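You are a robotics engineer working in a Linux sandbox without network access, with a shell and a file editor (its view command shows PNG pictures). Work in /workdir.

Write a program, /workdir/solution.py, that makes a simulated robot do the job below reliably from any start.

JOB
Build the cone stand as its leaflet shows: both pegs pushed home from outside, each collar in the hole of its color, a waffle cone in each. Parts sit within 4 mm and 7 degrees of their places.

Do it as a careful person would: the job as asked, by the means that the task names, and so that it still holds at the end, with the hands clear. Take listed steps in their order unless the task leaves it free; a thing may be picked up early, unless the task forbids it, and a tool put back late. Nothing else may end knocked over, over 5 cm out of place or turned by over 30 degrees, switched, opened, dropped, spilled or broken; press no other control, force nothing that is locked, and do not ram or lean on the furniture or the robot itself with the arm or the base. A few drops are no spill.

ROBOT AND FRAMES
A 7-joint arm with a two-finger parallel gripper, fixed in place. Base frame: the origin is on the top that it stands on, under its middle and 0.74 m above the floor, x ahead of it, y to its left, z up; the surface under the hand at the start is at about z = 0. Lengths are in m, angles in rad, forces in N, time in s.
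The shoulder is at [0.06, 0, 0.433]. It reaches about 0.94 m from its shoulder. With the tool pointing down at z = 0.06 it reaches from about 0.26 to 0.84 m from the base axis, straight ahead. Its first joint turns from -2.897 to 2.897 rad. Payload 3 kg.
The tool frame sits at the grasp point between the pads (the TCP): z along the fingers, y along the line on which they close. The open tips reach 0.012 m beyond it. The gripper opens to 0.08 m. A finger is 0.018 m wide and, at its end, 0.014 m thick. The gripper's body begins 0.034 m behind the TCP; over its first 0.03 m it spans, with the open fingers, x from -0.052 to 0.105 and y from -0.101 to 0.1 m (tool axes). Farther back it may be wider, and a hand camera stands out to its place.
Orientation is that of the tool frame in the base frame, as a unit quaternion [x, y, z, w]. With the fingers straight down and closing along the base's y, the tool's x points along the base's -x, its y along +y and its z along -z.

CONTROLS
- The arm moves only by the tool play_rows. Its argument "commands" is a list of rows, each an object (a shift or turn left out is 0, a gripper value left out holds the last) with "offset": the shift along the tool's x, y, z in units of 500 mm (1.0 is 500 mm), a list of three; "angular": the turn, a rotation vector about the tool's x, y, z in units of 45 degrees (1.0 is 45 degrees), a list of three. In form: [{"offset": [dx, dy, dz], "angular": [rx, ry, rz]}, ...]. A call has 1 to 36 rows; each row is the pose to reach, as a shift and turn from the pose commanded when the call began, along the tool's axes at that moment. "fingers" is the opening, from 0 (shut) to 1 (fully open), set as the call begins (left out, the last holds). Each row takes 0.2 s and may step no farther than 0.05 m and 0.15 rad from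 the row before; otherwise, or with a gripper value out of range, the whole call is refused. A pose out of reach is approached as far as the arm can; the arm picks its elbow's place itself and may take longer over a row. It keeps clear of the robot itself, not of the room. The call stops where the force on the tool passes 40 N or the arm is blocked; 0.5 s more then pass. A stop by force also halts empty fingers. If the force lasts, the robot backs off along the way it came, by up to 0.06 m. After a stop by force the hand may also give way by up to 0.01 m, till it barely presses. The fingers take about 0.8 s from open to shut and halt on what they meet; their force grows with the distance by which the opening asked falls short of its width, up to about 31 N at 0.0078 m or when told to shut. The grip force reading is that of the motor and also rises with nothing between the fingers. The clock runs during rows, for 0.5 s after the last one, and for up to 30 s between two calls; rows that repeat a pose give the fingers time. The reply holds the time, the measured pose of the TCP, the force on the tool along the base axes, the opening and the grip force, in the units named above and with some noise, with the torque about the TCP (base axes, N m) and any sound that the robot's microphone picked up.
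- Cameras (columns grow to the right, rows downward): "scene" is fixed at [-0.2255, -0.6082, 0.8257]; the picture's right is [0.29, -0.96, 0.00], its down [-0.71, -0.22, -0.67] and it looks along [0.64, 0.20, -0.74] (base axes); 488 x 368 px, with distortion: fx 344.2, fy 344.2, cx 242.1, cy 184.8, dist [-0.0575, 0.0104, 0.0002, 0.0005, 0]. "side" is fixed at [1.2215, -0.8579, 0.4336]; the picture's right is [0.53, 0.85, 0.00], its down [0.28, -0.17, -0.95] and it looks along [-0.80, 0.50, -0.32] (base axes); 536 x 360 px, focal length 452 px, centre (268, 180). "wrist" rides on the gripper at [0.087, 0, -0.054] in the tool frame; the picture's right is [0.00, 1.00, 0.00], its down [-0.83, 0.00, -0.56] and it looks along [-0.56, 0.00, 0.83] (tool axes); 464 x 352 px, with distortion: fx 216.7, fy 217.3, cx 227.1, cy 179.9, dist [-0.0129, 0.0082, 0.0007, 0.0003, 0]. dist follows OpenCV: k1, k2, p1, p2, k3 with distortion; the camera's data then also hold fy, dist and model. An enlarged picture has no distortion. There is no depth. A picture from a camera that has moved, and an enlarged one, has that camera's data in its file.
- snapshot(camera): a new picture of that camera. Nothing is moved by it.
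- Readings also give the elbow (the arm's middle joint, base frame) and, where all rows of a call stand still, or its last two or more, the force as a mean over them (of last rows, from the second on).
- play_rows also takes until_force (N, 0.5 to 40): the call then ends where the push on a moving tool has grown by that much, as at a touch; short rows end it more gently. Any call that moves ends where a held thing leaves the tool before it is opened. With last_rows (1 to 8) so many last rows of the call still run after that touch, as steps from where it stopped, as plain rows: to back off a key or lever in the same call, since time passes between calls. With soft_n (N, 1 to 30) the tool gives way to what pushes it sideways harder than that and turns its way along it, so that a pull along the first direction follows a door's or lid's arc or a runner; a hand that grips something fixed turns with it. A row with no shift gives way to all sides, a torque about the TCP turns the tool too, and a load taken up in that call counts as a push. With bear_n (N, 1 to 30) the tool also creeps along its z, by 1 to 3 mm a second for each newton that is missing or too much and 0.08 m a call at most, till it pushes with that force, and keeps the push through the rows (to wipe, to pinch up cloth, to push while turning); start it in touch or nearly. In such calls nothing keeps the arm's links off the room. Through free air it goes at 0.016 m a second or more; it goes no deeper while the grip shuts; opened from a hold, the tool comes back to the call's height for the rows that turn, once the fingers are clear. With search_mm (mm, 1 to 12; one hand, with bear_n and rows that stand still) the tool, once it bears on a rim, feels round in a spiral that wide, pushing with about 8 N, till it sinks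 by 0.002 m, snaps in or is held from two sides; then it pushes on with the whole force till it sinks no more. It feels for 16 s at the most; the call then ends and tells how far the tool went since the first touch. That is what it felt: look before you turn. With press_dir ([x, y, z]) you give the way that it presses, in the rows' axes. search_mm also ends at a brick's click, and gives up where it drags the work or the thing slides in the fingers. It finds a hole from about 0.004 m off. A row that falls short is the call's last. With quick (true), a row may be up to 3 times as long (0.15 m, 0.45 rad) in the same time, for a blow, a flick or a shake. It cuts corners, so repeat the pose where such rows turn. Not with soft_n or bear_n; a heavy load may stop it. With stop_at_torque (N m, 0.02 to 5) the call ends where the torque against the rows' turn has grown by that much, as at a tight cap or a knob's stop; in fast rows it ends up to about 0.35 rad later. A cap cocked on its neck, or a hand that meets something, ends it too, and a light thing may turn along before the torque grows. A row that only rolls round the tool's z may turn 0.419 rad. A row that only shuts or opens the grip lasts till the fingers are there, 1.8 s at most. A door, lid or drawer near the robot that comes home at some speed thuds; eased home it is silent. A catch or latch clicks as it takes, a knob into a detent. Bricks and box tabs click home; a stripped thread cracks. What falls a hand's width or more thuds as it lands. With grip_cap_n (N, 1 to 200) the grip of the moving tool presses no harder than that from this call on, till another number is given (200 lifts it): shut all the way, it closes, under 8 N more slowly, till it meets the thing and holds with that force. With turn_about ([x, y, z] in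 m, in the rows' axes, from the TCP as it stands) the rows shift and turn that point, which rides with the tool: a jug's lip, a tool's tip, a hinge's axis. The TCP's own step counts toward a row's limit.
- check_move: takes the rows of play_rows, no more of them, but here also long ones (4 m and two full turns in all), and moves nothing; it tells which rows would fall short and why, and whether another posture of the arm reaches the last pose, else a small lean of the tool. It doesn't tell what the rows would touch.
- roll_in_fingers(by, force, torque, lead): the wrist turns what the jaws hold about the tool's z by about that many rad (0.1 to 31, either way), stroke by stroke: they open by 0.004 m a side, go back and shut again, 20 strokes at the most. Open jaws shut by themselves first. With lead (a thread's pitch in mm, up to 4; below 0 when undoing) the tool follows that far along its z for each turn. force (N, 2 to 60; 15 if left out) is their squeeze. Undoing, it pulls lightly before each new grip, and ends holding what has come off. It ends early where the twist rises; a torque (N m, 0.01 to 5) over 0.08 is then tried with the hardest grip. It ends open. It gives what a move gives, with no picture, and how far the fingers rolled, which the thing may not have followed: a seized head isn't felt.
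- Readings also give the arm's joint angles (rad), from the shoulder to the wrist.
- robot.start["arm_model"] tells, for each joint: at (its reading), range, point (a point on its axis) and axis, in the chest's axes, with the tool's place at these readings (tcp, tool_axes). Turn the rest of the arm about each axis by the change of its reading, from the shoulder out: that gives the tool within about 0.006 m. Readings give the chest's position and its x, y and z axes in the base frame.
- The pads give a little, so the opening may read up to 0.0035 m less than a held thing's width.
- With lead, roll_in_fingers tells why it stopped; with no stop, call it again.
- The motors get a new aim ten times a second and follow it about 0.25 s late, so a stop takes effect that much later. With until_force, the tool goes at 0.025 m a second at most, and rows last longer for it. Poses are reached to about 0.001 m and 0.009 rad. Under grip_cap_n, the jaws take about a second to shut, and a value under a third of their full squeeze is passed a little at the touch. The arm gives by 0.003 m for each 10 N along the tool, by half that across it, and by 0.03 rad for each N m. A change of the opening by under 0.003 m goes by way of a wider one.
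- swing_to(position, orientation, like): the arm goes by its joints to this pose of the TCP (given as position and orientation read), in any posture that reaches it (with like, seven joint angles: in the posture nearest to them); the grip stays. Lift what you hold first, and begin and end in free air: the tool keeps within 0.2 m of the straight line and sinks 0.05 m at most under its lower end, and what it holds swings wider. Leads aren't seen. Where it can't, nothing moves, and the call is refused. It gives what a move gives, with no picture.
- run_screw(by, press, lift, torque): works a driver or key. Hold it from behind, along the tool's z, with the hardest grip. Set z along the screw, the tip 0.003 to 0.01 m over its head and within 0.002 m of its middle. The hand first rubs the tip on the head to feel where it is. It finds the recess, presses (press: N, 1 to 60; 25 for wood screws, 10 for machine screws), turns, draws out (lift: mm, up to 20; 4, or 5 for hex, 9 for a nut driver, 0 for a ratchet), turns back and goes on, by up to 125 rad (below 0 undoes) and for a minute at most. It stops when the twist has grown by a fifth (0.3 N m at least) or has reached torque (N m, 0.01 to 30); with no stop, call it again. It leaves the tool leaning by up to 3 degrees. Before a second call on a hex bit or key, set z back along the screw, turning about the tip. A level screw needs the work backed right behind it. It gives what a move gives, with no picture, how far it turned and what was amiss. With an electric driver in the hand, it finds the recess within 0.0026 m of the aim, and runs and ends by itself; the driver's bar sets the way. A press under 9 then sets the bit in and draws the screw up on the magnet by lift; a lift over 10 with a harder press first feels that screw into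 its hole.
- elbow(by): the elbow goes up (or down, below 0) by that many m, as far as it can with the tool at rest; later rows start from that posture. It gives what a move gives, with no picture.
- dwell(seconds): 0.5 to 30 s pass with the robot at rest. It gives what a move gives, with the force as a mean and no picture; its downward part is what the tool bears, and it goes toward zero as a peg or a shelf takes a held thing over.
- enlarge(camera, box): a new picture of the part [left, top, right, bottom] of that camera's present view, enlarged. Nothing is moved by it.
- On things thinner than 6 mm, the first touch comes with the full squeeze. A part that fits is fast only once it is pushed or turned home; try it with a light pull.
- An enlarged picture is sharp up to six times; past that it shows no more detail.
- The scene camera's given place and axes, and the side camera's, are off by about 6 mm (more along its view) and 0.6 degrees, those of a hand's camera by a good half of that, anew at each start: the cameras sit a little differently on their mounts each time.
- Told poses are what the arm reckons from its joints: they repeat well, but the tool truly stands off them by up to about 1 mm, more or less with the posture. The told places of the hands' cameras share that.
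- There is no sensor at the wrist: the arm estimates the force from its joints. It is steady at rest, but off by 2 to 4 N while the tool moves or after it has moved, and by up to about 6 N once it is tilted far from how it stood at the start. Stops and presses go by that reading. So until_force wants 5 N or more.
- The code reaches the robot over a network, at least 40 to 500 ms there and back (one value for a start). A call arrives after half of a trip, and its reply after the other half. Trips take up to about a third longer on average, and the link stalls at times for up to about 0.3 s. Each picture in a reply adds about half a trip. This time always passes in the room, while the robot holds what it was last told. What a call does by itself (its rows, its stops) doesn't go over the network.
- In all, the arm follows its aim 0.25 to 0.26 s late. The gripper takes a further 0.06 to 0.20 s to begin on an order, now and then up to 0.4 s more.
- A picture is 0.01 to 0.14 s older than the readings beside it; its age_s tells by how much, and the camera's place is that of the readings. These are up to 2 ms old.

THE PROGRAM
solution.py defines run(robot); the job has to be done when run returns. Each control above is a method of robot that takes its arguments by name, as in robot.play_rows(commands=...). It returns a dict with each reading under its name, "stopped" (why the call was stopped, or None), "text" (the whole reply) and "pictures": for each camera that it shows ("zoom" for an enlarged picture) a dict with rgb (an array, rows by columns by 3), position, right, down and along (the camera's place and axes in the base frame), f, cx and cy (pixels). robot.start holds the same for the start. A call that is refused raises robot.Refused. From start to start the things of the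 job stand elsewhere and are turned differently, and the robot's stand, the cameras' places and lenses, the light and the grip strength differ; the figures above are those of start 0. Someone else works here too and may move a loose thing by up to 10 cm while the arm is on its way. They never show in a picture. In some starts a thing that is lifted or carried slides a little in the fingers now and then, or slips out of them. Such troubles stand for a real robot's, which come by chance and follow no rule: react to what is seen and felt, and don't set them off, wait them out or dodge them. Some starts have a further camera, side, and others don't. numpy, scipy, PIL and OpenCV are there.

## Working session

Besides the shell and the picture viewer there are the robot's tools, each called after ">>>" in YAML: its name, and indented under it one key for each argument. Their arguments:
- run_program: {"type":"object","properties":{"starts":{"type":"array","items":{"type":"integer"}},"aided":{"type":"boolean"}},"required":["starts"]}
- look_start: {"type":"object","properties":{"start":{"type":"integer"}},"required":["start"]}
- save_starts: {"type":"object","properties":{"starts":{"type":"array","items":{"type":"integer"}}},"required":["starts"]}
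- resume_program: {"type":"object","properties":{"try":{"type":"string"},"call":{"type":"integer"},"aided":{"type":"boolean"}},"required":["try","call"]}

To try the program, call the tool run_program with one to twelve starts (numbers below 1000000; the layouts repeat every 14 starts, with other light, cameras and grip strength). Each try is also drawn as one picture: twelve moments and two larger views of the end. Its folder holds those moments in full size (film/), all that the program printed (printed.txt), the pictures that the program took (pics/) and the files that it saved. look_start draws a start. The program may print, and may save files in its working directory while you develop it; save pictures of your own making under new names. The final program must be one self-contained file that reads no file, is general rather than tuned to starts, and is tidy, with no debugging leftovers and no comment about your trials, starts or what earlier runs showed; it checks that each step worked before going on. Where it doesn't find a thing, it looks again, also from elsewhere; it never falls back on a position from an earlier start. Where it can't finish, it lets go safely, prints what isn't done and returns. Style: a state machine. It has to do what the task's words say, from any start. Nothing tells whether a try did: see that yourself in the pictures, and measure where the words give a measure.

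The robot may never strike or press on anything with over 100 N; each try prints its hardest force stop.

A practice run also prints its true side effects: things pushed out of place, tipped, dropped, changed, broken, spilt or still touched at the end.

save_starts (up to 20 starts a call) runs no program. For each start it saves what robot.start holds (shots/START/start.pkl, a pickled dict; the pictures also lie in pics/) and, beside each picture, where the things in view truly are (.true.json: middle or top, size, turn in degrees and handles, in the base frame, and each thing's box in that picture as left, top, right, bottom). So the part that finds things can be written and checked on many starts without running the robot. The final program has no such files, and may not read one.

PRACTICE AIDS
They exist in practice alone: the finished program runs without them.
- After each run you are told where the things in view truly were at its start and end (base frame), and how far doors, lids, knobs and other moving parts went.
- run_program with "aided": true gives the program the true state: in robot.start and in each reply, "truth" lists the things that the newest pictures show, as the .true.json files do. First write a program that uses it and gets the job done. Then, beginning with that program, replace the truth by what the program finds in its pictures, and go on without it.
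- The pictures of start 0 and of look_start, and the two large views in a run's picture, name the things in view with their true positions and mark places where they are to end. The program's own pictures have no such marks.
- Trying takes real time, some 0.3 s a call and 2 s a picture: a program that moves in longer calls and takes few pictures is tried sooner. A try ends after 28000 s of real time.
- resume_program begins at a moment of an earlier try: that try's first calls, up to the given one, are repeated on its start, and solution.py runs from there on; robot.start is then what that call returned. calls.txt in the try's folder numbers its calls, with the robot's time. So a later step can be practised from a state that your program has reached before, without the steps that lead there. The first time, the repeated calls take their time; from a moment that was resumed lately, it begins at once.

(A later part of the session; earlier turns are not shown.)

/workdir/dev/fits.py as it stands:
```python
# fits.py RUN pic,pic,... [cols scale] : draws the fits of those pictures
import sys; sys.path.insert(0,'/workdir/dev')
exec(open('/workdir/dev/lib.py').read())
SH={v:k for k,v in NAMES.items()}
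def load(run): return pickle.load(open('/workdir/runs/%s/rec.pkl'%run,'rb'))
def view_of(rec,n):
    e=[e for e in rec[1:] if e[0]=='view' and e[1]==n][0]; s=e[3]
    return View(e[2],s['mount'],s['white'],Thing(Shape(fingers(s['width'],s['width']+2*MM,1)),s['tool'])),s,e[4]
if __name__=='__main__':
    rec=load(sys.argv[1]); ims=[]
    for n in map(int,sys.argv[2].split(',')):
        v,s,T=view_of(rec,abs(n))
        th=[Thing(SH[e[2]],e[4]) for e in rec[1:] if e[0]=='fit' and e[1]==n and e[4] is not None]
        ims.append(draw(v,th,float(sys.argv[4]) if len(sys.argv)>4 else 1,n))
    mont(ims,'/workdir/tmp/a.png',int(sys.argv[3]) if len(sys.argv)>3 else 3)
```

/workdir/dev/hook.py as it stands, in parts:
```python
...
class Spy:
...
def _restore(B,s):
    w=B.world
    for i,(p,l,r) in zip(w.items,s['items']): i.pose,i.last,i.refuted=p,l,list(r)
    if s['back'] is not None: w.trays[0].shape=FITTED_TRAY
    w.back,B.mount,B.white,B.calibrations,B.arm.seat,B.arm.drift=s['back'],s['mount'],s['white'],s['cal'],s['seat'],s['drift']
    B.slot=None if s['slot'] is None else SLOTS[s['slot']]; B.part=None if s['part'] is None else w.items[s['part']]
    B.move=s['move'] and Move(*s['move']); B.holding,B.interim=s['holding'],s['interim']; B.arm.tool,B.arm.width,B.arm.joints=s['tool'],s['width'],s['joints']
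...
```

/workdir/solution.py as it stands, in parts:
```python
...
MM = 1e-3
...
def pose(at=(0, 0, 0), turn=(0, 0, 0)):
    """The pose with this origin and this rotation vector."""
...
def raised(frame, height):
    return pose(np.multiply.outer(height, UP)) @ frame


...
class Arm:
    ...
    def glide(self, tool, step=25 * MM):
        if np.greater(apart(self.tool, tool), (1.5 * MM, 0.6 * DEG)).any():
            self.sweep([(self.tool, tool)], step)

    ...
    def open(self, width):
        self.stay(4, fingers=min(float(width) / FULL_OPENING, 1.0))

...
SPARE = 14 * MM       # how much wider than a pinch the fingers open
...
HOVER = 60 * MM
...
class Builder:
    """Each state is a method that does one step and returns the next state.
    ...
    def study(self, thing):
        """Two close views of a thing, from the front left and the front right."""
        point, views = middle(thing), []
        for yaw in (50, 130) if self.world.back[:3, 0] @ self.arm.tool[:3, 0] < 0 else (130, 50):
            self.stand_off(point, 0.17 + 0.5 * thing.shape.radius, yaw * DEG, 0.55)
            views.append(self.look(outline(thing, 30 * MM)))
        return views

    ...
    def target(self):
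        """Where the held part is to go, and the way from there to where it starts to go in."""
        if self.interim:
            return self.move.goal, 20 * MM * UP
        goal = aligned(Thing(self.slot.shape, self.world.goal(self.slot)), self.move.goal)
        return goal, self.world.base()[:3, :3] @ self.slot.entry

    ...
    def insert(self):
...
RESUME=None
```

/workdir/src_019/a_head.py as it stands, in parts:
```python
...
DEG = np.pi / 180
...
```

```bash
cd /workdir; grep -n "TRUTH cone collar" runs/019_start24/dev.txt | tail; awk '/^== choose #256/{p=1} p' runs/019_start24/dev.txt | head -190 | grep -v "^ *\(ctray\|ftray\|cone True\)" | cut -c1-200
```

```text
563:     TRUTH cone collar [ 376. -333.  131.] yaw -11.0 tilt 0
575:     TRUTH cone collar [ 376. -333.  115.] yaw -11.0 tilt 0
613:     TRUTH cone collar [ 438. -338.  165.] yaw 112.0 tilt 0
618:     TRUTH cone collar [ 439. -338.  130.] yaw 112.0 tilt 1
630:     TRUTH cone collar [ 439. -337.  115.] yaw 113.0 tilt 0
668:     TRUTH cone collar [ 499. -342.  169.] yaw 4.0 tilt 0
673:     TRUTH cone collar [ 500. -342.  131.] yaw 4.0 tilt 1
685:     TRUTH cone collar [ 499. -342.  115.] yaw 4.0 tilt 0
884:     TRUTH cone collar [ 500. -350.  119.] yaw -8.0 tilt 16
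886:     TRUTH cone collar [ 421. -336.  123.] yaw 102.0 tilt 33
== choose #256 cpu170 pink collar
== plan #256 cpu170 black collar
   plan black  w53 [ 653.4 -217.5   34.8] tilt 15 cam 48 [ 442.3 -339.2  131.6] tilt 15 cam 161
== inspect #256 cpu171 black collar
   #257 t760 20 finge=0.84 [ 514.9 -277.7  188.3] F [ 0.3 -1.8 -2.5] w66.7 q357 -0.1 0.4 0.6 -0.9  
   #258 t765 19 finge=0.84 [ 652.4 -217.6  179.1] F [-0.8 -1.2 -1.9] w66.7 q357 -0.4 0.8 0.7 1.3  
   #259 t767 swing_to  [ 652.2 -217.4  179.3] F [-2.2 -0.7 -3.7] w66.7 q357 -0.0 0.5 0.6 1.5  
   pic 83 #260 f216
     black True sup 0.86 col 0.70 seen 0.55 d [-0.8 -0.5  0. ] 0.0 ERR [-0.2  0.1  0.1] yaw 3.5 tilt 0.0/0
     blue None sup 0.85 col 0.59 seen 0.55 d [0. 0. 0.] 0.0 ERR [0.5 0.5 0.4] yaw -8.5 tilt 0.0/0
== pick #260 cpu172 black collar
   #261 t772 19 until=10 [ 652.5 -218.2   94.4] F [-0.4  0.6 -1.5] w66.7 q357 0.0 0.5 0.5 1.4  
   pic 84 #262 f216
     black True sup 0.80 col 0.63 seen 0.54 d [ 0.1 -0.1  0.1] 0.0 ERR [-0.2  0.   0.3] yaw 3.5 tilt 0.0/0
     blue None sup 0.85 col 0.59 seen 0.55 d [0. 0. 0.] 0.0 ERR [0.5 0.5 0.4] yaw -8.5 tilt 0.0/0
   pic 85 #263 f522
     black True sup 0.78 col 0.56 seen 0.54 d [-0.2 -0.5  0. ] 0.0 ERR [-0.3 -0.5  0.3] yaw -3.8 tilt 0.0/0
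   #264 t778 14 until=10 [ 651.4 -217.5   34.3] F [-1.1 -0.3 -1.4] w66.7 q357 0.1 0.6 0.4 1.4  
   #265 t780 6 finge=0.00 grip_=200 [ 651.3 -218.5   34.5] F [-0.9  0.3 -2.2] w52.4 q357 0.0 0.6 0.4 1.4  
== lift #265 cpu173 black collar
   #266 t783 6 until=10 [ 650.9 -218.6   56.3] F [ 0.4 -0.4 -3.2] w52.4 q357 0.0 0.6 0.4 1.4  
== carry #266 cpu173 black collar
   #267 t789 26  [ 442.  -338.6  180.1] F [ 0.2  0.  -4.1] w52.4 q357 0.1 -0.2 0.8 -0.2  
== align #267 cpu173 black collar
     TRUTH cone collar [ 438. -338.  165.] yaw 112.0 tilt 0
   pic 86 #268 f236
     in hand True sup 0.80 col 0.82 seen 0.48 d [ 0.4  0.  -0.9] [ 0.1 -0.3  0. ] ERR [ 0.  -0.1  0.7] yaw 3.5 tilt 0.3/0
     rack True sup 0.86 col 0.73 seen 0.19 d [ 0.4 -0.3 -0.3] 0.2 ERR [ 0.9 -0.3  0.5] yaw -0.2 tilt 0.2/0
   #269 t793 9 until=7 [ 442.7 -339.   145.5] F [-1.  -0.4 -1.2] w52.4 q357 0.1 -0.2 0.7 -0.2  
     TRUTH cone collar [ 439. -338.  130.] yaw 112.0 tilt 1
   pic 87 #270 f232
     in hand True sup 0.78 col 0.87 seen 0.48 d [-0.   0.1 -0. ] [0.  0.1 0. ] ERR [-0.   0.6  1.1] yaw 3.5 tilt 0.4/1
     rack True sup 0.91 col 0.71 seen 0.19 d [-0.   0.2  0. ] 0.2 ERR [ 0.9 -0.1  0.5] yaw -0.2 tilt 0.0/0
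== insert #270 cpu174 black collar
   #271 t796 5 until=8 [ 443.3 -339.1  130.1] F [-2.3 -1.1  0. ] w52.4 q357 0.1 -0.2 0.7 -0.2  
== release #271 cpu174 black collar
   #272 t798 4 finge=0.84 [ 443.3 -339.   129.3] F [-1.2 -0.7 -2.2] w67.4 q357 0.1 -0.2 0.7 -0.2  
   #273 t800 8  [ 443.  -338.9  189.5] F [-0.1  0.2 -2.2] w67.4 q357 0.1 -0.2 0.8 -0.2  
== check #273 cpu174 black collar
   #274 t804 14 finge=1.00 [ 435.3 -341.   236.4] F [-1.2 -0.2 -3.4] w80.0 q357 0.5 0.0 0.6 -1.7  
   #275 t805 elbow by=0.30 [ 435.4 -341.1  236.5] F [-0.7 -0.1 -3.5] w80.0 q357 0.5 0.0 0.6 -1.7  out of reach, approached as far as the arm can: row 1
     TRUTH cone collar [ 439. -337.  115.] yaw 113.0 tilt 0
   pic 88 #276 f373
   #277 t810 14 finge=1.00 [ 442.1 -341.8  236.7] F [-1.5 -1.1 -4. ] w80.0 q357 0.7 -0.3 0.8 -2.8  
   #278 t811 elbow by=0.30 [ 442.1 -341.8  236.9] F [-0.6  2.6 -2.3] w80.0 q357 0.5 -0.2 0.8 -2.9  out of reach, approached as far as the arm can: row 1
   pic 89 #279 f402
     rack True sup 0.82 col 0.58 seen 0.32 d [-0.4  1.   0.1] 0.6 ERR [ 0.5 -0.1  0.6] yaw -0.4 tilt 0.5/0
     black True sup 0.76 col 0.81 seen 0.53 d [-0.   0.3 -0. ] 0.7 ERR [-0.2 -0.1  0.8] yaw 2.5 tilt 0.9/0
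== choose #279 cpu177 black collar
== plan #279 cpu177 blue collar
   plan blue  w53 [ 655.4 -383.3   32. ] tilt -0 cam -159 [ 501.1 -342.2  128.4] tilt -0 cam -154
== inspect #279 cpu178 blue collar
   #280 t820 19 finge=0.84 [ 654.4 -381.3  177. ] F [-1.5 -0.6 -2.7] w66.9 q357 0.0 -0.0 0.8 -0.9  
   pic 90 #281 f216
     blue True sup 0.84 col 0.78 seen 0.54 d [-0.  -0.4  0. ] 0.0 ERR [0.5 0.2 0.4] yaw -8.5 tilt 0.0/0
== pick #281 cpu179 blue collar
   #282 t826 19 until=10 [ 654.8 -383.3   91.7] F [-0.6  1.1 -1.4] w66.9 q357 0.0 -0.0 0.7 -0.9  
   pic 91 #283 f216
     blue True sup 0.85 col 0.68 seen 0.52 d [-0.1 -0.   0.2] 0.0 ERR [0.3 0.1 0.6] yaw -8.5 tilt 0.0/0
     cone None sup 0.00 col 0.00 seen 0.00 d [0. 0. 0.] 0.0 ERR [ 1.   0.5 -0. ] yaw 2.8 tilt 179.9/0
   pic 92 #284 f514
     blue True sup 0.77 col 0.65 seen 0.52 d [0.6 0.3 0. ] 0.0 ERR [0.9 0.4 0.6] yaw 0.4 tilt 0.0/0
   #285 t833 14 until=10 [ 655.  -382.8   32.2] F [-0.5  1.1 -3. ] w66.9 q357 0.0 -0.0 0.7 -0.9  
   #286 t835 6 finge=0.00 grip_=200 [ 655.1 -382.7   32.1] F [-0.6  2.4 -2.7] w52.2 q357 0.0 -0.0 0.7 -0.9  
== lift #286 cpu181 blue collar
   #287 t837 6 until=10 [ 654.9 -382.7   54.3] F [-1.7  0.  -3.3] w52.2 q357 0.0 -0.0 0.7 -0.9  
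== carry #287 cpu181 blue collar
   #288 t841 14  [ 499.5 -341.3  189.6] F [ 0.   0.1 -2.8] w52.2 q357 0.0 -0.0 0.5 -1.1  
   #289 t842 4  [ 500.1 -341.5  181.9] F [-0.5  0.2 -3.4] w52.2 q357 0.0 -0.0 0.5 -1.1  
== align #289 cpu181 blue collar
     TRUTH cone collar [ 499. -342.  169.] yaw 4.0 tilt 0
   pic 93 #290 f242
     in hand True sup 0.75 col 0.72 seen 0.50 d [-0.   0.1 -0.2] [ 0.  -0.1  0. ] ERR [1.  0.3 0.5] yaw -8.8 tilt 0.2/0
     rack True sup 0.80 col 0.64 seen 0.21 d [ 0.7 -0.  -0.1] 0.2 ERR [ 1.2 -0.2  0.5] yaw -0.4 tilt 0.3/0
   #291 t846 10 until=7 [ 501.3 -341.   143.7] F [-0.2 -0.9 -0.6] w52.2 q357 0.0 -0.0 0.4 -1.1  
     TRUTH cone collar [ 500. -342.  131.] yaw 4.0 tilt 1
   pic 94 #292 f242
     in hand True sup 0.70 col 0.63 seen 0.50 d [ 0.  -0.  -0.2] [ 0.1 -0.   0. ] ERR [1.4 0.9 0.7] yaw -8.4 tilt 0.4/1
     rack True sup 0.85 col 0.66 seen 0.13 d [-0.1 -0.2  0.1] 0.5 ERR [ 1.1 -0.3  0.6] yaw -0.3 tilt 0.3/0
   #293 t849 2 until=7 [ 501.5 -341.3  142.7] F [ 0.1 -0.8 -1.1] w52.2 q357 0.0 -0.0 0.4 -1.1  
== insert #293 cpu183 blue collar
   #294 t851 5 until=8 [ 500.8 -341.7  127.9] F [-0.3  0.5  0.3] w52.2 q357 0.0 -0.0 0.4 -1.1  
== release #294 cpu183 blue collar
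   #295 t853 4 finge=0.84 [ 500.9 -341.6  126.8] F [-0.2  0.9 -1. ] w67.4 q357 0.0 -0.1 0.4 -1.1  
   #296 t855 8  [ 500.5 -341.5  186.7] F [-0.9  0.  -2.6] w67.4 q357 0.0 -0.0 0.5 -1.1  
== check #296 cpu183 blue collar
   #297 t858 8 finge=1.00 [ 497.5 -345.   236.4] F [ 0.9  0.5 -3.4] w80.0 q357 0.2 0.1 0.6 -1.7  
     TRUTH cone collar [ 499. -342.  115.] yaw 4.0 tilt 0
   pic 95 #298 f357
   #299 t863 15 finge=1.00 [ 504.5 -345.9  236.6] F [-0.4  1.6 -1.9] w80.0 q357 0.4 -0.2 0.8 -2.8  
   #300 t864 swing_to  [ 504.3 -345.5  236.3] F [-1.2  0.3 -1.2] w80.0 q357 0.0 0.0 0.8 -3.0  
   pic 96 #301 f356
     rack True sup 0.72 col 0.66 seen 0.21 d [-0.4  0.3 -0.2] 0.9 ERR [ 0.7 -0.   0.4] yaw -0.4 tilt 0.8/0
     blue True sup 0.83 col 0.53 seen 0.53 d [-1.3 -0.6 -0.1] 0.4 ERR [ 0.6 -0.   0.7] yaw -8.5 tilt 0.6/0
== choose #301 cpu186 blue collar
== plan #301 cpu186 cone in the purple collar
   plan cone interim w25 [ 747.4 -299.    90.6] tilt -50 cam -178 [  75.4 -346.2   46. ] tilt 36 cam -180
== inspect #301 cpu191 cone in the purple collar (interim)
   #302 t878 21 finge=0.49 [ 746.5 -298.2  218.1] F [-0.8  0.7  0. ] w39.3 q357 0.5 1.6 0.1 -2.1  
   #303 t880 swing_to  [ 746.7 -297.9  218.2] F [-3.   0.4 -1.5] w39.3 q357 -0.0 1.8 0.3 -2.1  
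   pic 97 #304 f216
     cone None sup 0.00 col 0.00 seen 0.00 d [0. 0. 0.] 0.0 ERR [ 1.5 -0.5 -0.2] yaw 1.6 tilt 179.9/0
== pick #304 cpu192 cone in the purple collar (interim)
   #305 t883 2  [ 744.7 -299.1  217.8] F [-0.3  1.7 -1.2] w39.3 q357 0.0 1.8 0.3 -2.1  
   #306 t887 16 until=10 [ 744.9 -298.9  150.5] F [0.6 0.9 0.3] w39.3 q357 -0.0 1.9 0.4 -2.2  
   pic 98 #307 f216
     cone None sup 0.00 col 0.00 seen 0.00 d [0. 0. 0.] 0.0 ERR [ 1.5 -0.5 -0.2] yaw 1.6 tilt 179.9/0
   pic 99 #308 f272
   #309 t891 4  [ 750.  -298.5  150.5] F [-0.4  1.5 -2.3] w39.3 q357 -0.0 1.9 0.3 -2.2  
   #310 t895 14 until=10 [ 750.2 -298.9   90.4] F [-0.4 -0.5  0.3] w39.3 q357 -0.0 2.0 0.4 -2.3  
   #311 t898 6 finge=0.00 grip_=6 [ 750.1 -299.    90.6] F [-0.7 -0.6  0.5] w24.4 q357 -0.0 2.0 0.4 -2.3  
== lift #311 cpu194 cone in the purple collar (interim)
   #312 t900 6 until=10 [ 749.8 -299.2  113. ] F [-0.8  0.4 -1. ] w24.4 q357 -0.0 2.0 0.4 -2.3  
== carry #312 cpu194 cone in the purple collar (interim)
   #313 t905 22  [ 736.2 -300.2  217.4] F [ 0.6  0.8 -2.7] w24.4 q357 0.2 1.7 0.3 0.0  
   #314 t910 21  [  73.5 -341.2   77.6] F [ 0.9 -2.5 -5.4] w23.2 q357 -0.7 -0.8 0.3 -0.4  
   #315 t912 elbow by=0.30 [  73.8 -341.4   77.3] F [ 0.4 -0.8 -3.7] w23.2 q357 -0.4 -1.1 0.5 -0.2  out of reach, approached as far as the arm can: row 1
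   #316 t914 4  [  74.6 -345.5   75.2] F [ 0.1 -0.4 -1.7] w23.2 q357 -0.4 -1.1 0.5 -0.2  
== align #316 cpu194 cone in the purple collar (interim)
     TRUTH waffle cone [  52. -346.   76.] yaw 2.0 tilt 83
   pic 100 #317 f216
     in hand True sup 0.88 col 0.84 seen 0.67 d [ 5.5  0.2 -4. ] [ 0.8 -3.5 -0.8] ERR [ 0.3  0.4 -0.2] yaw -3.1 tilt 97.3/83
   #318 t917 5 until=7 [  76.7 -345.7   59.3] F [-1.5  0.6 -1. ] w23.2 q357 -0.4 -1.0 0.5 -0.2  
     TRUTH waffle cone [  54. -346.   62.] yaw 9.0 tilt 86
   pic 101 #319 f216
     in hand True sup 0.93 col 0.86 seen 0.67 d [0.1 0.  0.2] [ 0.  -0.1 -0. ] ERR [ 0.   0.3 -0.7] yaw -6.0 tilt 94.2/86
   #320 t919 2 until=7 [  76.6 -345.7   59.2] F [-1.2 -0.3 -1.8] w23.2 q357 -0.4 -1.0 0.5 -0.2  
== insert #320 cpu195 cone in the purple collar (interim)
   #321 t921 6 until=6 [  76.3 -345.3   40.3] F [ 0.4 -1.7 -2.5] w23.2 q357 -0.4 -1.0 0.5 -0.2  
== release #321 cpu195 cone in the purple collar (interim)
   #322 t923 4 finge=0.49 [  76.3 -345.3   40.3] F [ 0.7 -1.4 -1.9] w39.1 q357 -0.4 -1.0 0.5 -0.2  
   #323 t925 8  [  76.4 -345.4   99.6] F [-1.  -0.9 -5. ] w39.1 q357 -0.4 -1.0 0.6 -0.3  
== check #323 cpu195 cone in the purple collar (interim)
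     TRUTH waffle cone [  56. -343.   24.] yaw -146.0 tilt 101
   pic 102 #324 f273
== choose #324 cpu195 cone in the purple collar (interim)
== plan #324 cpu195 cone in the purple collar (interim)
   plan cone  w49 [   6.5 -342.7   38.6] tilt 44 cam -1 [ 317.  -333.8  156.7] tilt -35 cam -64
== inspect #324 cpu196 cone in the purple collar
   #325 t934 31 finge=0.79 [   6.  -341.6  180.5] F [ 1.1  1.3 -1.9] w63.3 q357 -0.6 1.0 1.0 0.3  
   #326 t935 elbow by=0.30 [   6.1 -341.6  180.5] F [ 0.6  1.7 -2.4] w63.3 q357 -0.6 1.0 1.0 0.3  out of reach, approached as far as the arm can: row 1
   pic 103 #327 f250
== pick #327 cpu198 cone in the purple collar
   #328 t939 2  [   3.8 -341.6  180.4] F [-0.2  0.8 -1.4] w63.3 q357 -0.6 1.0 1.0 0.3  
   #329 t944 19 until=10 [   3.9 -341.9   97.7] F [-1.3 -0.7 -0.8] w63.3 q357 -0.4 1.2 1.0 0.1  
   pic 104 #330 f216
   pic 105 #331 f375
   #332 t950 14 until=10 [   3.8 -342.1   38.7] F [-0.8 -0.3 -0.9] w63.3 q357 -0.4 1.3 1.0 -0.0  
   #333 t954 6 finge=0.00 grip_=6 [   4.  -342.1   38.8] F [-1.4  0.4 -0.5] w50.1 q357 -0.4 1.3 1.0 -0.0  
== lift #333 cpu200 cone in the purple collar
   #334 t956 6 until=10 [   3.7 -341.9   60.6] F [-0.9  2.3 -1.8] w50.1 q357 -0.4 1.3 1.0 0.0  
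== carry #334 cpu200 cone in the purple collar
   #335 t961 23  [   3.5 -342.2  145.9] F [ 0.2  0.4 -3.8] w49.0 q357 -0.3 1.1 1.0 -2.2  
   #336 t967 23  [ 316.5 -332.6  270.5] F [-1.2 -1.4 -2.7] w49.0 q357 0.1 0.1 1.3 -3.0  
== align #336 cpu200 cone in the purple collar
     TRUTH waffle cone [ 312. -327.  217.] yaw 120.0 tilt 179
   pic 106 #337 f216
     in hand True sup 0.87 col 0.74 seen 0.62 d [-0.6  0.4  0.1] [-0.5 -0.4  0.3] ERR [ 0.7 -0.2  0.8] yaw -4.5 tilt 0.9/179
```

```bash
cd /workdir; sed -n 868,892p runs/019_start24/dev.txt | cut -c1-200; grep -n "TRUTH cone collar\|black \(True\|False\)\|blue \(True\|False\)" runs/019_start13/dev.txt | tail -22 | cut -c1-200; cat dev/rd.py
```

```text
   #383 t1084 4  [ 382.  -338.   270.3] F [-1.4 -2.  -2.3] w49.5 q357 0.7 -0.2 1.4 -2.9  
   #384 t1086 6 until=7 [ 382.5 -336.9  247.1] F [-2.9 -3.5 -2. ] w49.5 q357 0.6 -0.2 1.4 -2.9  
     TRUTH waffle cone [ 380. -334.  193.] yaw 63.0 tilt 180
   pic 120 #385 f216
     in hand True sup 0.90 col 0.80 seen 0.62 d [ 0.   0.1 -0. ] [ 0.  -0.1 -0. ] ERR [-0.3  0.3  1. ] yaw 52.3 tilt 0.2/180
     pink True sup 0.82 col 0.58 seen 0.49 d [ 0.2 -0.1  0.2] 0.5 ERR [ 0.1 -0.5  1.2] yaw -11.8 tilt 0.4/0
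   #386 t1088 2 until=7 [ 382.6 -336.9  246.9] F [-2.  -3.1 -2. ] w49.5 q357 0.6 -0.2 1.4 -2.9  
== insert #386 cpu214 cone in the pink collar
   #387 t1093 20 until=6 [ 382.1 -337.7  159.2] F [-0.9 -1.7 -1.6] w49.5 q357 0.6 -0.3 1.2 -2.9  
== release #387 cpu214 cone in the pink collar
   #388 t1095 4 finge=0.79 [ 381.9 -337.9  159.2] F [-2.6 -1.6 -4.6] w63.5 q357 0.6 -0.3 1.2 -2.9  
   #389 t1097 8  [ 381.9 -337.2  218.6] F [-2.7 -2.2 -6.3] w63.5 q357 0.6 -0.2 1.3 -2.9  
== check #389 cpu214 cone in the pink collar
   #390 t1100 8 finge=1.00 [ 388.1 -344.5  238. ] F [-0.6 -0.8 -2.5] w80.0 q357 0.7 -0.2 0.7 -3.0  
   #391 t1101 elbow by=0.30 [ 388.2 -344.5  238. ] F [-0.5 -1.1 -2.4] w80.0 q357 0.7 -0.2 0.7 -3.0  out of reach, approached as far as the arm can: row 1
     TRUTH locking peg [ 262. -325.  123.] yaw 1.0 tilt 0
     TRUTH cone collar [ 500. -350.  119.] yaw -8.0 tilt 16
     TRUTH waffle cone [ 376. -332.  103.] yaw 77.0 tilt 180
     TRUTH cone collar [ 421. -336.  123.] yaw 102.0 tilt 33
   pic 121 #392 f326
   #393 t1106 14 finge=1.00 [ 370.4 -343.8  237.6] F [-0.6  0.  -5.3] w80.0 q357 0.5 0.1 0.6 -1.9  
   pic 122 #394 f312
     pink True sup 0.56 col 0.45 seen 0.25 d [-2.5  1.1 -0.7] 4.2 ERR [ 0.6 -0.4  0.5] yaw -26.8 tilt 4.5/0
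     cone True sup 0.81 col 0.55 seen 0.79 d [-3.1  1.9 -0. ] 0.2 ERR [0.  0.4 0.5] yaw 38.7 tilt 0.3/180
== choose #394 cpu216 cone in the pink collar
608:     TRUTH cone collar [ 487. -334.  167.] yaw 108.0 tilt 0
614:     TRUTH cone collar [ 489. -335.  130.] yaw 109.0 tilt 0
627:     TRUTH cone collar [ 490. -336.  115.] yaw 109.0 tilt 0
633:     black True sup 0.79 col 0.84 seen 0.50 d [ 0.9 -1.1 -0. ] 1.0 ERR [-0.2  0.2  0.6] yaw 5.0 tilt 1.1/0
641:     blue True sup 0.84 col 0.73 seen 0.54 d [ 1.  -0.3  0. ] 0.0 ERR [-0.1 -0.1  0.4] yaw -9.0 tilt 0.0/0
650:     blue True sup 0.87 col 0.61 seen 0.52 d [-0.2 -0.4  0.1] 0.0 ERR [-0.3 -0.5  0.5] yaw -9.0 tilt 0.0/0
656:     blue True sup 0.79 col 0.56 seen 0.52 d [0.5 0.4 0. ] 0.0 ERR [ 0.2 -0.2  0.5] yaw -15.4 tilt 0.0/0
665:     TRUTH cone collar [ 550. -341.  175.] yaw -12.0 tilt 1
670:     TRUTH cone collar [ 551. -340.  130.] yaw -12.0 tilt 0
682:     TRUTH cone collar [ 552. -342.  115.] yaw -12.0 tilt 0
688:     blue True sup 0.84 col 0.53 seen 0.53 d [ 0.4 -1.1 -0.2] 1.0 ERR [-0.2  0.2  0.3] yaw -9.1 tilt 1.1/0
947:     black True sup 0.77 col 0.83 seen 0.44 d [ 0.2 -0.   0. ] 0.8 ERR [ 0.  -0.8  0.7] yaw 5.0 tilt 0.5/0
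952:     black True sup 0.74 col 0.82 seen 0.49 d [ 0.1  0.1 -0. ] 0.5 ERR [ 0.2 -0.7  0.7] yaw 4.9 tilt 0.7/0
962:     TRUTH cone collar [ 546. -340.  119.] yaw -19.0 tilt 15
967:     black True sup 0.72 col 0.61 seen 0.26 d [-1.6  1.3 -0.3] 0.8 ERR [-0.4 -0.4  0.4] yaw 5.9 tilt 0.5/0
1037:     blue False sup 0.84 col 0.53 seen 0.53 d [0. 0. 0.] 0.0 ERR [ 5.8 -1.8 -3.7] yaw -2.1 tilt 1.1/15
1079:     blue True sup 0.88 col 0.75 seen 0.38 d [-0.3 -1.1 -0. ] 0.6 ERR [ 0.1 -1.   0.6] yaw 11.4 tilt 13.3/15
1084:     blue True sup 0.74 col 0.56 seen 0.48 d [ 0.4 -0.4  0.1] 1.0 ERR [ 0.6 -1.4  0.6] yaw 10.8 tilt 14.1/15
1097:     blue True sup 0.59 col 0.52 seen 0.29 d [-0.2  0.1 -0.3] 0.7 ERR [ 0.4 -0.3  0.3] yaw 7.3 tilt 13.7/15
1122:     blue True sup 0.79 col 0.88 seen 0.45 d [-2.8  1.6 -0.1] 1.0 ERR [-0.4  0.3  0.2] yaw 8.0 tilt 14.5/16
1127:     blue True sup 0.68 col 0.88 seen 0.36 d [-0.1 -0.2 -0. ] 0.6 ERR [-0.6  0.1  0.2] yaw 8.6 tilt 14.5/16
1139:     blue True sup 0.53 col 0.44 seen 0.30 d [ 2.7 -1.  -0.2] 0.6 ERR [ 0.1 -1.   0. ] yaw 7.1 tilt 14.0/15
import sys; _a=sys.argv; sys.argv=['x']; __name__='x'
exec(open('/workdir/dev/fits.py').read()); sys.argv=_a
def world_of(s):
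    w=World()
    for i,(p,l,r) in zip(w.items,s['items']): i.pose,i.last,i.refuted=p,l,list(r)
    if s['back'] is not None: w.trays[0].shape=FITTED_TRAY
    w.back=s['back']; return w
def state_of(rec,name,n=None): return [e for e in rec[1:] if e[0]=='state' and e[1]==name and (n is None or e[2]==n)][-1][3]
```

```bash
cd /workdir; ls runs/019_start24 | head; sed -n 384,394p runs/019_start24/calls.txt | cut -c1-300; sed -n 935,970p runs/019_start13/dev.txt | cut -c1-200; sed -n 850,868p runs/019_start24/dev.txt | cut -c1-200
```

```text
calls.txt
dev.txt
film
film.png
pics
printed.txt
rec.pkl
solution.py
384 1085.9 s play_rows
385 1086.3 s enlarge
386 1088.0 s play_rows
387 1092.9 s play_rows
388 1094.8 s play_rows
389 1097.2 s play_rows
390 1100.2 s play_rows
391 1101.4 s elbow
392 1101.7 s enlarge
393 1105.7 s play_rows
394 1106.1 s enlarge
   #409 t1051 14 until=10 [  62.1 -338.1   38.7] F [-0.2 -2.   2.2] w62.6 q357 -0.4 1.5 1.1 -0.0  
   #410 t1054 6 finge=0.00 grip_=6 [  62.1 -338.2   38.6] F [-0.2 -2.2  2.1] w50.0 q357 -0.4 1.5 1.1 -0.0  
== lift #410 cpu218 cone in the black collar
   #411 t1056 6 until=10 [  62.1 -337.7   60.3] F [-1.3 -1.5  1.6] w50.0 q357 -0.5 1.4 1.1 0.0  
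== carry #411 cpu218 cone in the black collar
   #412 t1061 24  [  62.2 -337.7  150. ] F [-0.9 -1.6  2.6] w50.0 q357 -0.5 1.2 1.0 -2.4  
   #413 t1066 23  [ 493.4 -336.9  293.4] F [-0.4  0.9  1. ] w50.0 q357 0.0 0.1 1.6 -3.0  
   #414 t1068 4  [ 492.2 -339.4  269.8] F [0.9 1.7 0.8] w50.0 q357 0.0 0.1 1.5 -3.0  
== align #414 cpu218 cone in the black collar
     TRUTH waffle cone [ 490. -336.  216.] yaw -178.0 tilt 180
   pic 132 #415 f216
     in hand True sup 0.92 col 0.76 seen 0.63 d [-0.  -0.1  0.3] [-0.  -0.3  0. ] ERR [-0.7  0.4  1.1] yaw 7.2 tilt 0.3/180
     black True sup 0.77 col 0.83 seen 0.44 d [ 0.2 -0.   0. ] 0.8 ERR [ 0.  -0.8  0.7] yaw 5.0 tilt 0.5/0
   #416 t1070 6 until=7 [ 492.7 -339.4  246.1] F [-0.1  0.5 -0.4] w50.0 q357 0.0 0.1 1.5 -3.0  
     TRUTH waffle cone [ 490. -336.  193.] yaw -179.0 tilt 180
   pic 133 #417 f216
     in hand True sup 0.93 col 0.80 seen 0.63 d [0. 0. 0.] [-0. -0.  0.] ERR [-0.7  0.2  0.5] yaw 7.8 tilt 0.5/180
     black True sup 0.74 col 0.82 seen 0.49 d [ 0.1  0.1 -0. ] 0.5 ERR [ 0.2 -0.7  0.7] yaw 4.9 tilt 0.7/0
   #418 t1072 2 until=7 [ 493.2 -340.1  245.4] F [1.  0.3 0. ] w50.0 q357 0.0 0.1 1.5 -3.0  
== insert #418 cpu219 cone in the black collar
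   #419 t1076 20 until=6 [ 493.5 -339.7  159.5] F [0.7 1.5 0.6] w50.0 q357 0.0 0.1 1.3 -3.0  
== release #419 cpu219 cone in the black collar
   #420 t1078 4 finge=0.79 [ 493.6 -339.7  159.5] F [0.3 1.2 0.2] w63.1 q357 0.0 0.1 1.3 -3.0  
   #421 t1080 8  [ 493.  -339.4  219.1] F [-1.2  0.3  0.6] w63.1 q357 0.0 0.1 1.4 -3.0  
== check #421 cpu219 cone in the black collar
   #422 t1083 8 finge=1.00 [ 499.3 -346.3  237.9] F [-0.4  1.   0. ] w80.1 q357 0.0 0.0 0.8 -2.9  
     TRUTH locking peg [ 312. -317.  123.] yaw -9.0 tilt 0
     TRUTH cone collar [ 546. -340.  119.] yaw -19.0 tilt 15
     TRUTH waffle cone [ 489. -334.  103.] yaw 171.0 tilt 180
   pic 134 #423 f306
   #424 t1087 14 finge=1.00 [ 480.5 -346.7  237.5] F [-0.7 -0.8  2.2] w80.1 q357 -0.1 0.3 0.6 -1.8  
   pic 135 #425 f301
     black True sup 0.72 col 0.61 seen 0.26 d [-1.6  1.3 -0.3] 0.8 ERR [-0.4 -0.4  0.4] yaw 5.9 tilt 0.5/0
     cone True sup 0.72 col 0.50 seen 0.80 d [-2.1  1.3 -0.1] 0.3 ERR [-0.9 -0.4  0.1] yaw 18.0 tilt 0.4/180
== choose #425 cpu223 cone in the black collar
== plan #425 cpu223 cone in the blue collar
     ftray True sup 0.62 col 0.75 seen 0.44 d [0.2 0.1 0.5] 0.1 
     cone True sup 0.83 col 0.75 seen 0.81 d [ 0.3 -0.2 -0.1] 0.1 ERR [-0.6  0.3 -0.5] yaw 30.6 tilt 79.2/101
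   pic 118 #374 f358
     cone True sup 0.88 col 0.77 seen 0.83 d [-0.1 -0.1  0.1] 0.2 ERR [-0.7  0.2 -0.4] yaw 30.6 tilt 79.2/101
   #375 t1062 14 until=10 [ -14.6 -381.9   37.9] F [-0.4  0.3 -1.1] w62.6 q357 -0.0 1.0 0.9 0.1  
   #376 t1065 6 finge=0.00 grip_=6 [ -14.6 -381.9   37.8] F [-0.3  0.8 -1.3] w49.5 q357 -0.0 1.0 0.9 0.1  
== lift #376 cpu213 cone in the pink collar
   #377 t1067 6 until=10 [ -14.4 -381.7   60.4] F [-0.5 -0.3 -3.2] w49.5 q357 -0.1 0.9 0.9 0.2  
== carry #377 cpu213 cone in the pink collar
   #378 t1073 24  [ -13.6 -381.5  149.9] F [-0.7 -0.7 -3.3] w49.5 q357 0.3 0.7 0.9 -2.2  
   #379 t1078 23  [ 377.9 -334.3  308.6] F [-2.4 -0.5 -4.2] w49.5 q357 0.8 -0.2 1.5 -2.9  
   #380 t1080 elbow by=0.30 [ 377.8 -334.4  308.8] F [-0.9 -0.8 -4.3] w49.5 q357 0.7 -0.1 1.5 -3.0  out of reach, approached as far as the arm can: row 1
   #381 t1081 4  [ 379.  -336.1  269.9] F [ 0.5 -2.  -1.4] w49.5 q357 0.7 -0.2 1.4 -2.9  
== align #381 cpu213 cone in the pink collar
     TRUTH waffle cone [ 376. -333.  216.] yaw 63.0 tilt 180
   pic 119 #382 f216
     in hand True sup 0.92 col 0.79 seen 0.62 d [-0.   0.1  0.1] [-0.1 -0.3  0.1] ERR [-0.7  0.7  1.1] yaw 52.7 tilt 0.7/180
     pink True sup 0.87 col 0.50 seen 0.42 d [ 2.8 -0.3  0.1] 1.2 ERR [-0.1 -0.4  1. ] yaw -11.8 tilt 0.9/0
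   #383 t1084 4  [ 382.  -338.   270.3] F [-1.4 -2.  -2.3] w49.5 q357 0.7 -0.2 1.4 -2.9  
```

```bash
cd /workdir; cat dev/fits.py | head -60; python3 dev/fits.py 019_start24 120,121,122 3 0.8
```

```text
# fits.py RUN pic,pic,... [cols scale] : draws the fits of those pictures
import sys; sys.path.insert(0,'/workdir/dev')
exec(open('/workdir/dev/lib.py').read())
SH={v:k for k,v in NAMES.items()}
def load(run): return pickle.load(open('/workdir/runs/%s/rec.pkl'%run,'rb'))
def view_of(rec,n):
    e=[e for e in rec[1:] if e[0]=='view' and e[1]==n][0]; s=e[3]
    return View(e[2],s['mount'],s['white'],Thing(Shape(fingers(s['width'],s['width']+2*MM,1)),s['tool'])),s,e[4]
if __name__=='__main__':
    rec=load(sys.argv[1]); ims=[]
    for n in map(int,sys.argv[2].split(',')):
        v,s,T=view_of(rec,abs(n))
        th=[Thing(SH[e[2]],e[4]) for e in rec[1:] if e[0]=='fit' and e[1]==n and e[4] is not None]
        ims.append(draw(v,th,float(sys.argv[4]) if len(sys.argv)>4 else 1,n))
    mont(ims,'/workdir/tmp/a.png',int(sys.argv[3]) if len(sys.argv)>3 else 3)
```

View /workdir/tmp/a.png

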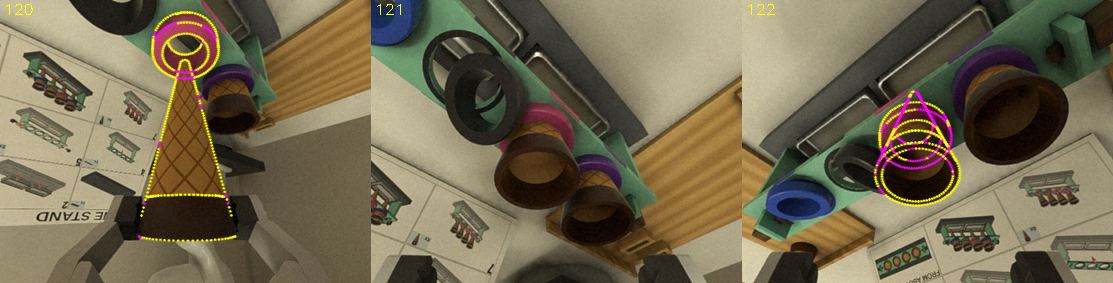

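```bash
cd /workdir; cat > dev/exp1.py <<'EOF'

def run(robot):
    R=Spy(robot)
    rec=pickle.load(open('/workdir/runs/%s/rec.pkl'%RESUME[0],'rb')); R.start=rec[0]; R.n=RESUME[1]
    resumed=[e for e in rec[1:] if e[0]=='state' and e[2]==RESUME[1] and (len(RESUME)<3 or e[1]==RESUME[2])][0]
    B=Builder(R); _restore(B,resumed[3]); B.arm.reading=pose(-B.arm.drift)@B.arm.tool
    def snap(tag):
        r=robot.snapshot(camera='scene')
        print(tag,' '.join('%s%s/%s'%(t['name'].split()[-1][:3],np.round(np.array(t['centre'])*1e3).astype(int).tolist(),t['tilt']) for t in r['truth'] if t['name'] in('cone collar','locking peg','cone rack') or t['name']=='waffle cone' and t['centre'][2]>0.09).replace(', ',','))
    snap('start')
    B.insert(); snap('inserted')
    B.arm.open(B.move.width+SPARE); B.holding=False; snap('opened')
    B.arm.glide(raised(B.arm.tool,HOVER),15*MM); snap('raised')
    B.part.pose=B.target()[0]
    B.study(B.part); snap('studied')
EOF
(cat src/*.py dev/hook.py dev/exp1.py; echo "RESUME=('019_start24',386,'insert')") > solution.py; python3 -m py_compile solution.py
```

```text
(no output)
```

>>> resume_program:
  try: "019_start24"
  call: 386
  aided: true

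```text
start 24: the program ran to its end; ended at 1110 s after 13 calls; force stops 0; side effects: none; picture: runs/020_start24/film.png
truly, at the start (base frame, m): slate foot middle [0.408, -0.335, 0.012], turned -5.0 degrees; drip dish middle [0.047, -0.322, 0.021], turned 0.0 degrees; upright middle [0.007, -0.232, 0.076], turned 0.0 degrees; locking peg middle [0.009, -0.482, 0.019], turned 0.0 degrees; drip dish middle [0.047, -0.407, 0.021], turned 0.0 degrees; upright middle [0.062, -0.232, 0.076], turned 0.0 degrees; locking peg middle [0.075, -0.482, 0.019], turned 180.0 degrees; cone rack middle [0.172, -0.343, 0.022], turned 90.0 degrees; cone collar middle [0.654, -0.467, 0.019], turned 0.0 degrees; waffle cone middle [0.748, -0.467, 0.07], turned 0.0 degrees; cone collar middle [0.654, -0.383, 0.019], turned 0.0 degrees; waffle cone middle [0.748, -0.383, 0.07], turned 0.0 degrees; cone collar middle [0.654, -0.299, 0.019], turned 0.0 degrees; waffle cone middle [0.748, -0.299, 0.07], turned 0.0 degrees; cone collar middle [0.654, -0.215, 0.019], turned 0.0 degrees; waffle cone middle [0.748, -0.215, 0.07], turned 0.0 degrees
truly, at the end (base frame, m): slate foot middle [0.408, -0.335, 0.012], turned -5.0 degrees; drip dish middle [0.345, -0.331, 0.027], turned 176.0 degrees; upright middle [0.547, -0.346, 0.071], turned -5.0 degrees; locking peg middle [0.552, -0.347, 0.123], turned 176.0 degrees; drip dish middle [0.47, -0.34, 0.027], turned 175.0 degrees; upright middle [0.268, -0.324, 0.071], turned -4.0 degrees; locking peg middle [0.264, -0.324, 0.123], turned -7.0 degrees; cone rack middle [0.409, -0.336, 0.11], turned -5.0 degrees; cone collar middle [0.379, -0.334, 0.115], turned -6.0 degrees; waffle cone middle [0.748, -0.467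, 0.07], turned 0.0 degrees; cone collar middle [0.5, -0.343, 0.115], turned -10.0 degrees; waffle cone middle [0.379, -0.334, 0.103], turned 63.0 degrees; cone collar middle [0.316, -0.329, 0.115], turned 6.0 degrees; waffle cone middle [0.316, -0.329, 0.103], turned 118.0 degrees; cone collar middle [0.44, -0.338, 0.115], turned 107.0 degrees; waffle cone middle [0.748, -0.215, 0.07], turned 0.0 degrees
start peg[552,-347,123]/0 peg[264,-324,123]/0 rac[409,-336,110]/0 col[379,-333,115]/0 col[500,-343,115]/0 con[380,-334,193]/180 col[316,-328,115]/0 con[316,-328,103]/180 col[440,-337,115]/0
inserted peg[553,-347,123]/0 peg[264,-324,123]/0 rac[409,-336,110]/0 col[379,-335,115]/0 col[501,-343,115]/0 con[379,-335,105]/180 col[316,-329,115]/0 con[316,-329,103]/180 col[440,-338,115]/0
opened peg[552,-347,123]/0 peg[264,-324,123]/0 rac[409,-336,110]/0 col[379,-334,115]/0 col[500,-343,115]/0 con[379,-334,103]/180 col[316,-329,115]/0 con[316,-329,103]/180 col[440,-338,115]/0
raised peg[552,-347,123]/0 peg[264,-324,123]/0 rac[409,-336,110]/0 col[379,-334,115]/0 col[500,-343,115]/0 con[379,-334,103]/180 col[316,-329,115]/0 con[316,-329,103]/180 col[440,-338,115]/0
studied peg[552,-347,123]/0 peg[264,-324,123]/0 rac[409,-336,110]/0 col[379,-334,115]/0 col[500,-343,115]/0 con[379,-334,103]/180 col[316,-329,115]/0 con[316,-329,103]/180 col[440,-338,115]/0
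```

```bash
cd /workdir; cat dev/tl2.py; python3 - <<'EOF'
import pickle
rec=pickle.load(open('runs/019_start24/rec.pkl','rb'))
e=[e for e in rec[1:] if e[0]=='view'][120]
for t in e[4][:4]: print(t)
EOF
```

```text
# pegs, uprights, rack along the foot's x over time
exec(open('/workdir/dev/rd.py').read())
for run in sys.argv[1:]:
    rec=load(run); K={}; last=None; out=[]
    for e in rec[1:]:
        if e[0]=='state': st=e[1][:4]+str(e[3]['slot'])
        if e[0]=='view' and e[4]:
            for t in e[4]:
                c=np.array(t['centre'])*1e3
                if t['name']=='slate foot': F=c; a=t['yaw']*DEG; u=np.array([np.cos(a),np.sin(a),0]); u*=np.sign(u[0]); K['f']=c
            for t in e[4]:
                c=np.array(t['centre'])*1e3
                if 'f' in K and c[2]>60 and abs(np.cross(u,c-F)[2])<6:
                    x=(c-F)@u; n={'locking peg':'p','upright':'u','cone rack':'r'}.get(t['name'])
                    if n: K[n+('L' if x<-50 else 'R' if x>50 else '')]=x
            cur=tuple(round(K.get(k,0)) for k in ('pL','uL','r','uR','pR'))
            if 'pL' in K and cur!=last and abs(cur[0])<150 and abs(cur[4])<150: out.append('%s:%s'%(st,','.join(map(str,cur)))); last=cur
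    print(run,' '.join(out))
{'name': 'slate foot', 'centre': [0.408, -0.335, 0.012], 'size': [0.33, 0.1, 0.024], 'yaw': -5.0, 'tilt': 0, 'foot_top_z': [0.0, 0.024]}
{'name': 'drip dish', 'centre': [0.345, -0.331, 0.027], 'size': [0.112, 0.054, 0.022], 'yaw': 176.0, 'tilt': 0, 'foot_top_z': [0.016, 0.038]}
{'name': 'upright', 'centre': [0.547, -0.346, 0.071], 'size': [0.008, 0.056, 0.13], 'yaw': -5.0, 'tilt': 0, 'foot_top_z': [0.006, 0.136]}
{'name': 'locking peg', 'centre': [0.552, -0.347, 0.123], 'size': [0.036, 0.016, 0.018], 'yaw': 175.0, 'tilt': 0, 'foot_top_z': [0.114, 0.132]}
```

```bash
cd /workdir; cat > dev/tl3.py <<'EOF'
# stand timeline: pegs rel. to rack, rack sway, collar yaws
exec(open('/workdir/dev/rd.py').read())
for run in sys.argv[1:]:
    rec=load(run); K={}; last=None; out=[]
    for e in rec[1:]:
        if e[0]=='state': st=e[1][:4]+str(e[3]['slot'])
        if e[0]=='view' and e[4]:
            for t in e[4]:
                c=np.array(t['centre'])*1e3
                if t['name']=='slate foot': F=c; a=t['yaw']*DEG; u=np.array([np.cos(a),np.sin(a),0]); u*=np.sign(u[0]); K['f']=c
            for t in e[4]:
                c=np.array(t['centre'])*1e3
                if 'f' in K and 60<c[2]<126 and abs(np.cross(u,c-F)[2])<12:
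                    x=(c-F)@u; n={'locking peg':'p','upright':'u','cone rack':'r'}.get(t['name'])
                    if n: K[n+('L' if x<-50 else 'R' if x>50 else '')]=x
                    if t['name']=='cone collar': K['c%d'%round((x+93)/62)]=t['yaw']
            cur=tuple(round(K.get(k,0)) for k in ('pL','r','pR','c0','c1','c2','c3'))
            if 'pL' in K and (last is None or np.greater(np.abs(np.subtract(cur,last)),(1,1,1,2,2,2,2)).any()) and abs(cur[0])<155 and abs(cur[2])<155: out.append('%s:%s'%(st,','.join(map(str,cur)))); last=cur
    print(run,' '.join(out)); print()
EOF
python3 dev/tl3.py 019_start24 019_start13 019_start22 019_start23 019_start25 019_start12
```

```text
019_start24 chec5:-142,0,0,0,0,0,0 chec6:-144,-1,141,0,0,0,0 chec7:-144,-1,141,7,0,0,0 chec8:-144,-1,141,7,-11,0,0 chec9:-143,-1,142,7,-10,113,0 chec10:-143,-1,142,7,-10,113,4 chec11:-144,1,144,6,-7,107,-10 chec12:-146,0,144,3,-4,102,-8

019_start13 chec5:-143,-1,0,0,0,0,0 chec6:-143,0,142,0,0,0,0 chec7:-144,-1,141,15,0,0,0 chec8:-143,-1,141,15,-14,0,0 chec9:-143,-1,141,15,-14,109,0 chec10:-143,0,142,15,-14,109,-12 chec13:-148,-1,145,16,-13,108,-19 chec14:-149,-1,145,16,-13,108,-16

019_start22 chec5:-140,1,0,0,0,0,0 chec6:-143,0,142,0,0,0,0 chec7:-144,0,142,-88,0,0,0 chec8:-143,0,142,-88,-9,0,0 chec9:-143,0,142,-88,-9,25,0 chec10:-143,0,142,-88,-9,25,3

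019_start23 chec5:-141,0,0,0,0,0,0 chec6:-141,0,142,0,0,0,0 chec7:-142,-1,141,7,0,0,0 chec8:-142,0,141,7,-12,0,0 chec9:-142,0,142,7,-12,108,0

019_start25 chec5:-142,0,0,0,0,0,0 chec6:-142,0,142,0,0,0,0 chec7:-143,0,142,7,0,0,0 chec8:-143,0,142,7,-8,0,0 chec9:-142,0,142,7,-8,-7,0 chec10:-142,0,142,7,-8,-7,-20

019_start12 chec5:-142,-1,0,0,0,0,0 chec6:-142,0,142,0,0,0,0 chec7:-143,-1,141,8,0,0,0 chec8:-142,-1,141,8,-16,0,0 chec9:-142,-1,141,8,-16,-90,0 chec10:-142,0,142,8,-16,-90,-15
```

```bash
cd /workdir; cat > solution.py <<'EOF'
import numpy as np
def run(robot):
    for k in range(2):
        r=robot.snapshot(camera='scene')
        print(' '.join('%s%s/%s/%s'%(t['name'].split()[-1][:3],np.round(np.array(t['centre'])*1e3).astype(int).tolist(),t['tilt'],t['yaw']) for t in r['truth'] if t['name'] in('cone collar','locking peg','cone rack') or t['name']=='waffle cone' and t['centre'][2]>0.09).replace(', ',','))
        robot.dwell(seconds=1)
EOF
```

```text
(no output)
```

>>> resume_program:
  try: "019_start24"
  call: 387
  aided: true

```text
start 24: the program ran to its end; ended at 1098 s after 4 calls; force stops 0; side effects: cones cone is still touched; picture: runs/021_start24/film.png
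truly, at the start (base frame, m): slate foot middle [0.408, -0.335, 0.012], turned -5.0 degrees; drip dish middle [0.047, -0.322, 0.021], turned 0.0 degrees; upright middle [0.007, -0.232, 0.076], turned 0.0 degrees; locking peg middle [0.009, -0.482, 0.019], turned 0.0 degrees; drip dish middle [0.047, -0.407, 0.021], turned 0.0 degrees; upright middle [0.062, -0.232, 0.076], turned 0.0 degrees; locking peg middle [0.075, -0.482, 0.019], turned 180.0 degrees; cone rack middle [0.172, -0.343, 0.022], turned 90.0 degrees; cone collar middle [0.654, -0.467, 0.019], turned 0.0 degrees; waffle cone middle [0.748, -0.467, 0.07], turned 0.0 degrees; cone collar middle [0.654, -0.383, 0.019], turned 0.0 degrees; waffle cone middle [0.748, -0.383, 0.07], turned 0.0 degrees; cone collar middle [0.654, -0.299, 0.019], turned 0.0 degrees; waffle cone middle [0.748, -0.299, 0.07], turned 0.0 degrees; cone collar middle [0.654, -0.215, 0.019], turned 0.0 degrees; waffle cone middle [0.748, -0.215, 0.07], turned 0.0 degrees
truly, at the end (base frame, m): slate foot middle [0.408, -0.335, 0.012], turned -5.0 degrees; drip dish middle [0.345, -0.331, 0.027], turned 176.0 degrees; upright middle [0.548, -0.346, 0.071], turned -5.0 degrees; locking peg middle [0.553, -0.347, 0.123], turned 176.0 degrees; drip dish middle [0.47, -0.34, 0.027], turned 175.0 degrees; upright middle [0.269, -0.325, 0.071], turned -4.0 degrees; locking peg middle [0.264, -0.324, 0.123], turned -7.0 degrees; cone rack middle [0.409, -0.336, 0.11], turned -5.0 degrees; cone collar middle [0.379, -0.335, 0.115], turned -6.0 degrees; waffle cone middle [0.748, -0.467, 0.07], turned 0.0 degrees; cone collar middle [0.501, -0.344, 0.115], turned -10.0 degrees; waffle cone middle [0.379, -0.335, 0.105], turned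 63.0 degrees; cone collar middle [0.316, -0.329, 0.115], turned 6.0 degrees; waffle cone middle [0.316, -0.329, 0.103], turned 118.0 degrees; cone collar middle [0.441, -0.338, 0.115], turned 107.0 degrees; waffle cone middle [0.748, -0.215, 0.07], turned 0.0 degrees
peg[553,-347,123]/0/176.0 peg[264,-324,123]/0/-7.0 rac[409,-336,110]/0/-5.0 col[379,-335,115]/0/-6.0 col[501,-343,115]/0/-10.0 con[379,-335,105]/180/63.0 col[316,-329,115]/0/6.0 con[316,-329,103]/180/119.0 col[441,-338,115]/0/107.0
peg[553,-347,123]/0/176.0 peg[264,-324,123]/0/-7.0 rac[409,-336,110]/0/-5.0 col[379,-335,115]/0/-6.0 col[501,-344,115]/0/-10.0 con[379,-335,105]/180/63.0 col[316,-329,115]/0/6.0 con[316,-329,103]/180/118.0 col[441,-338,115]/0/107.0
```

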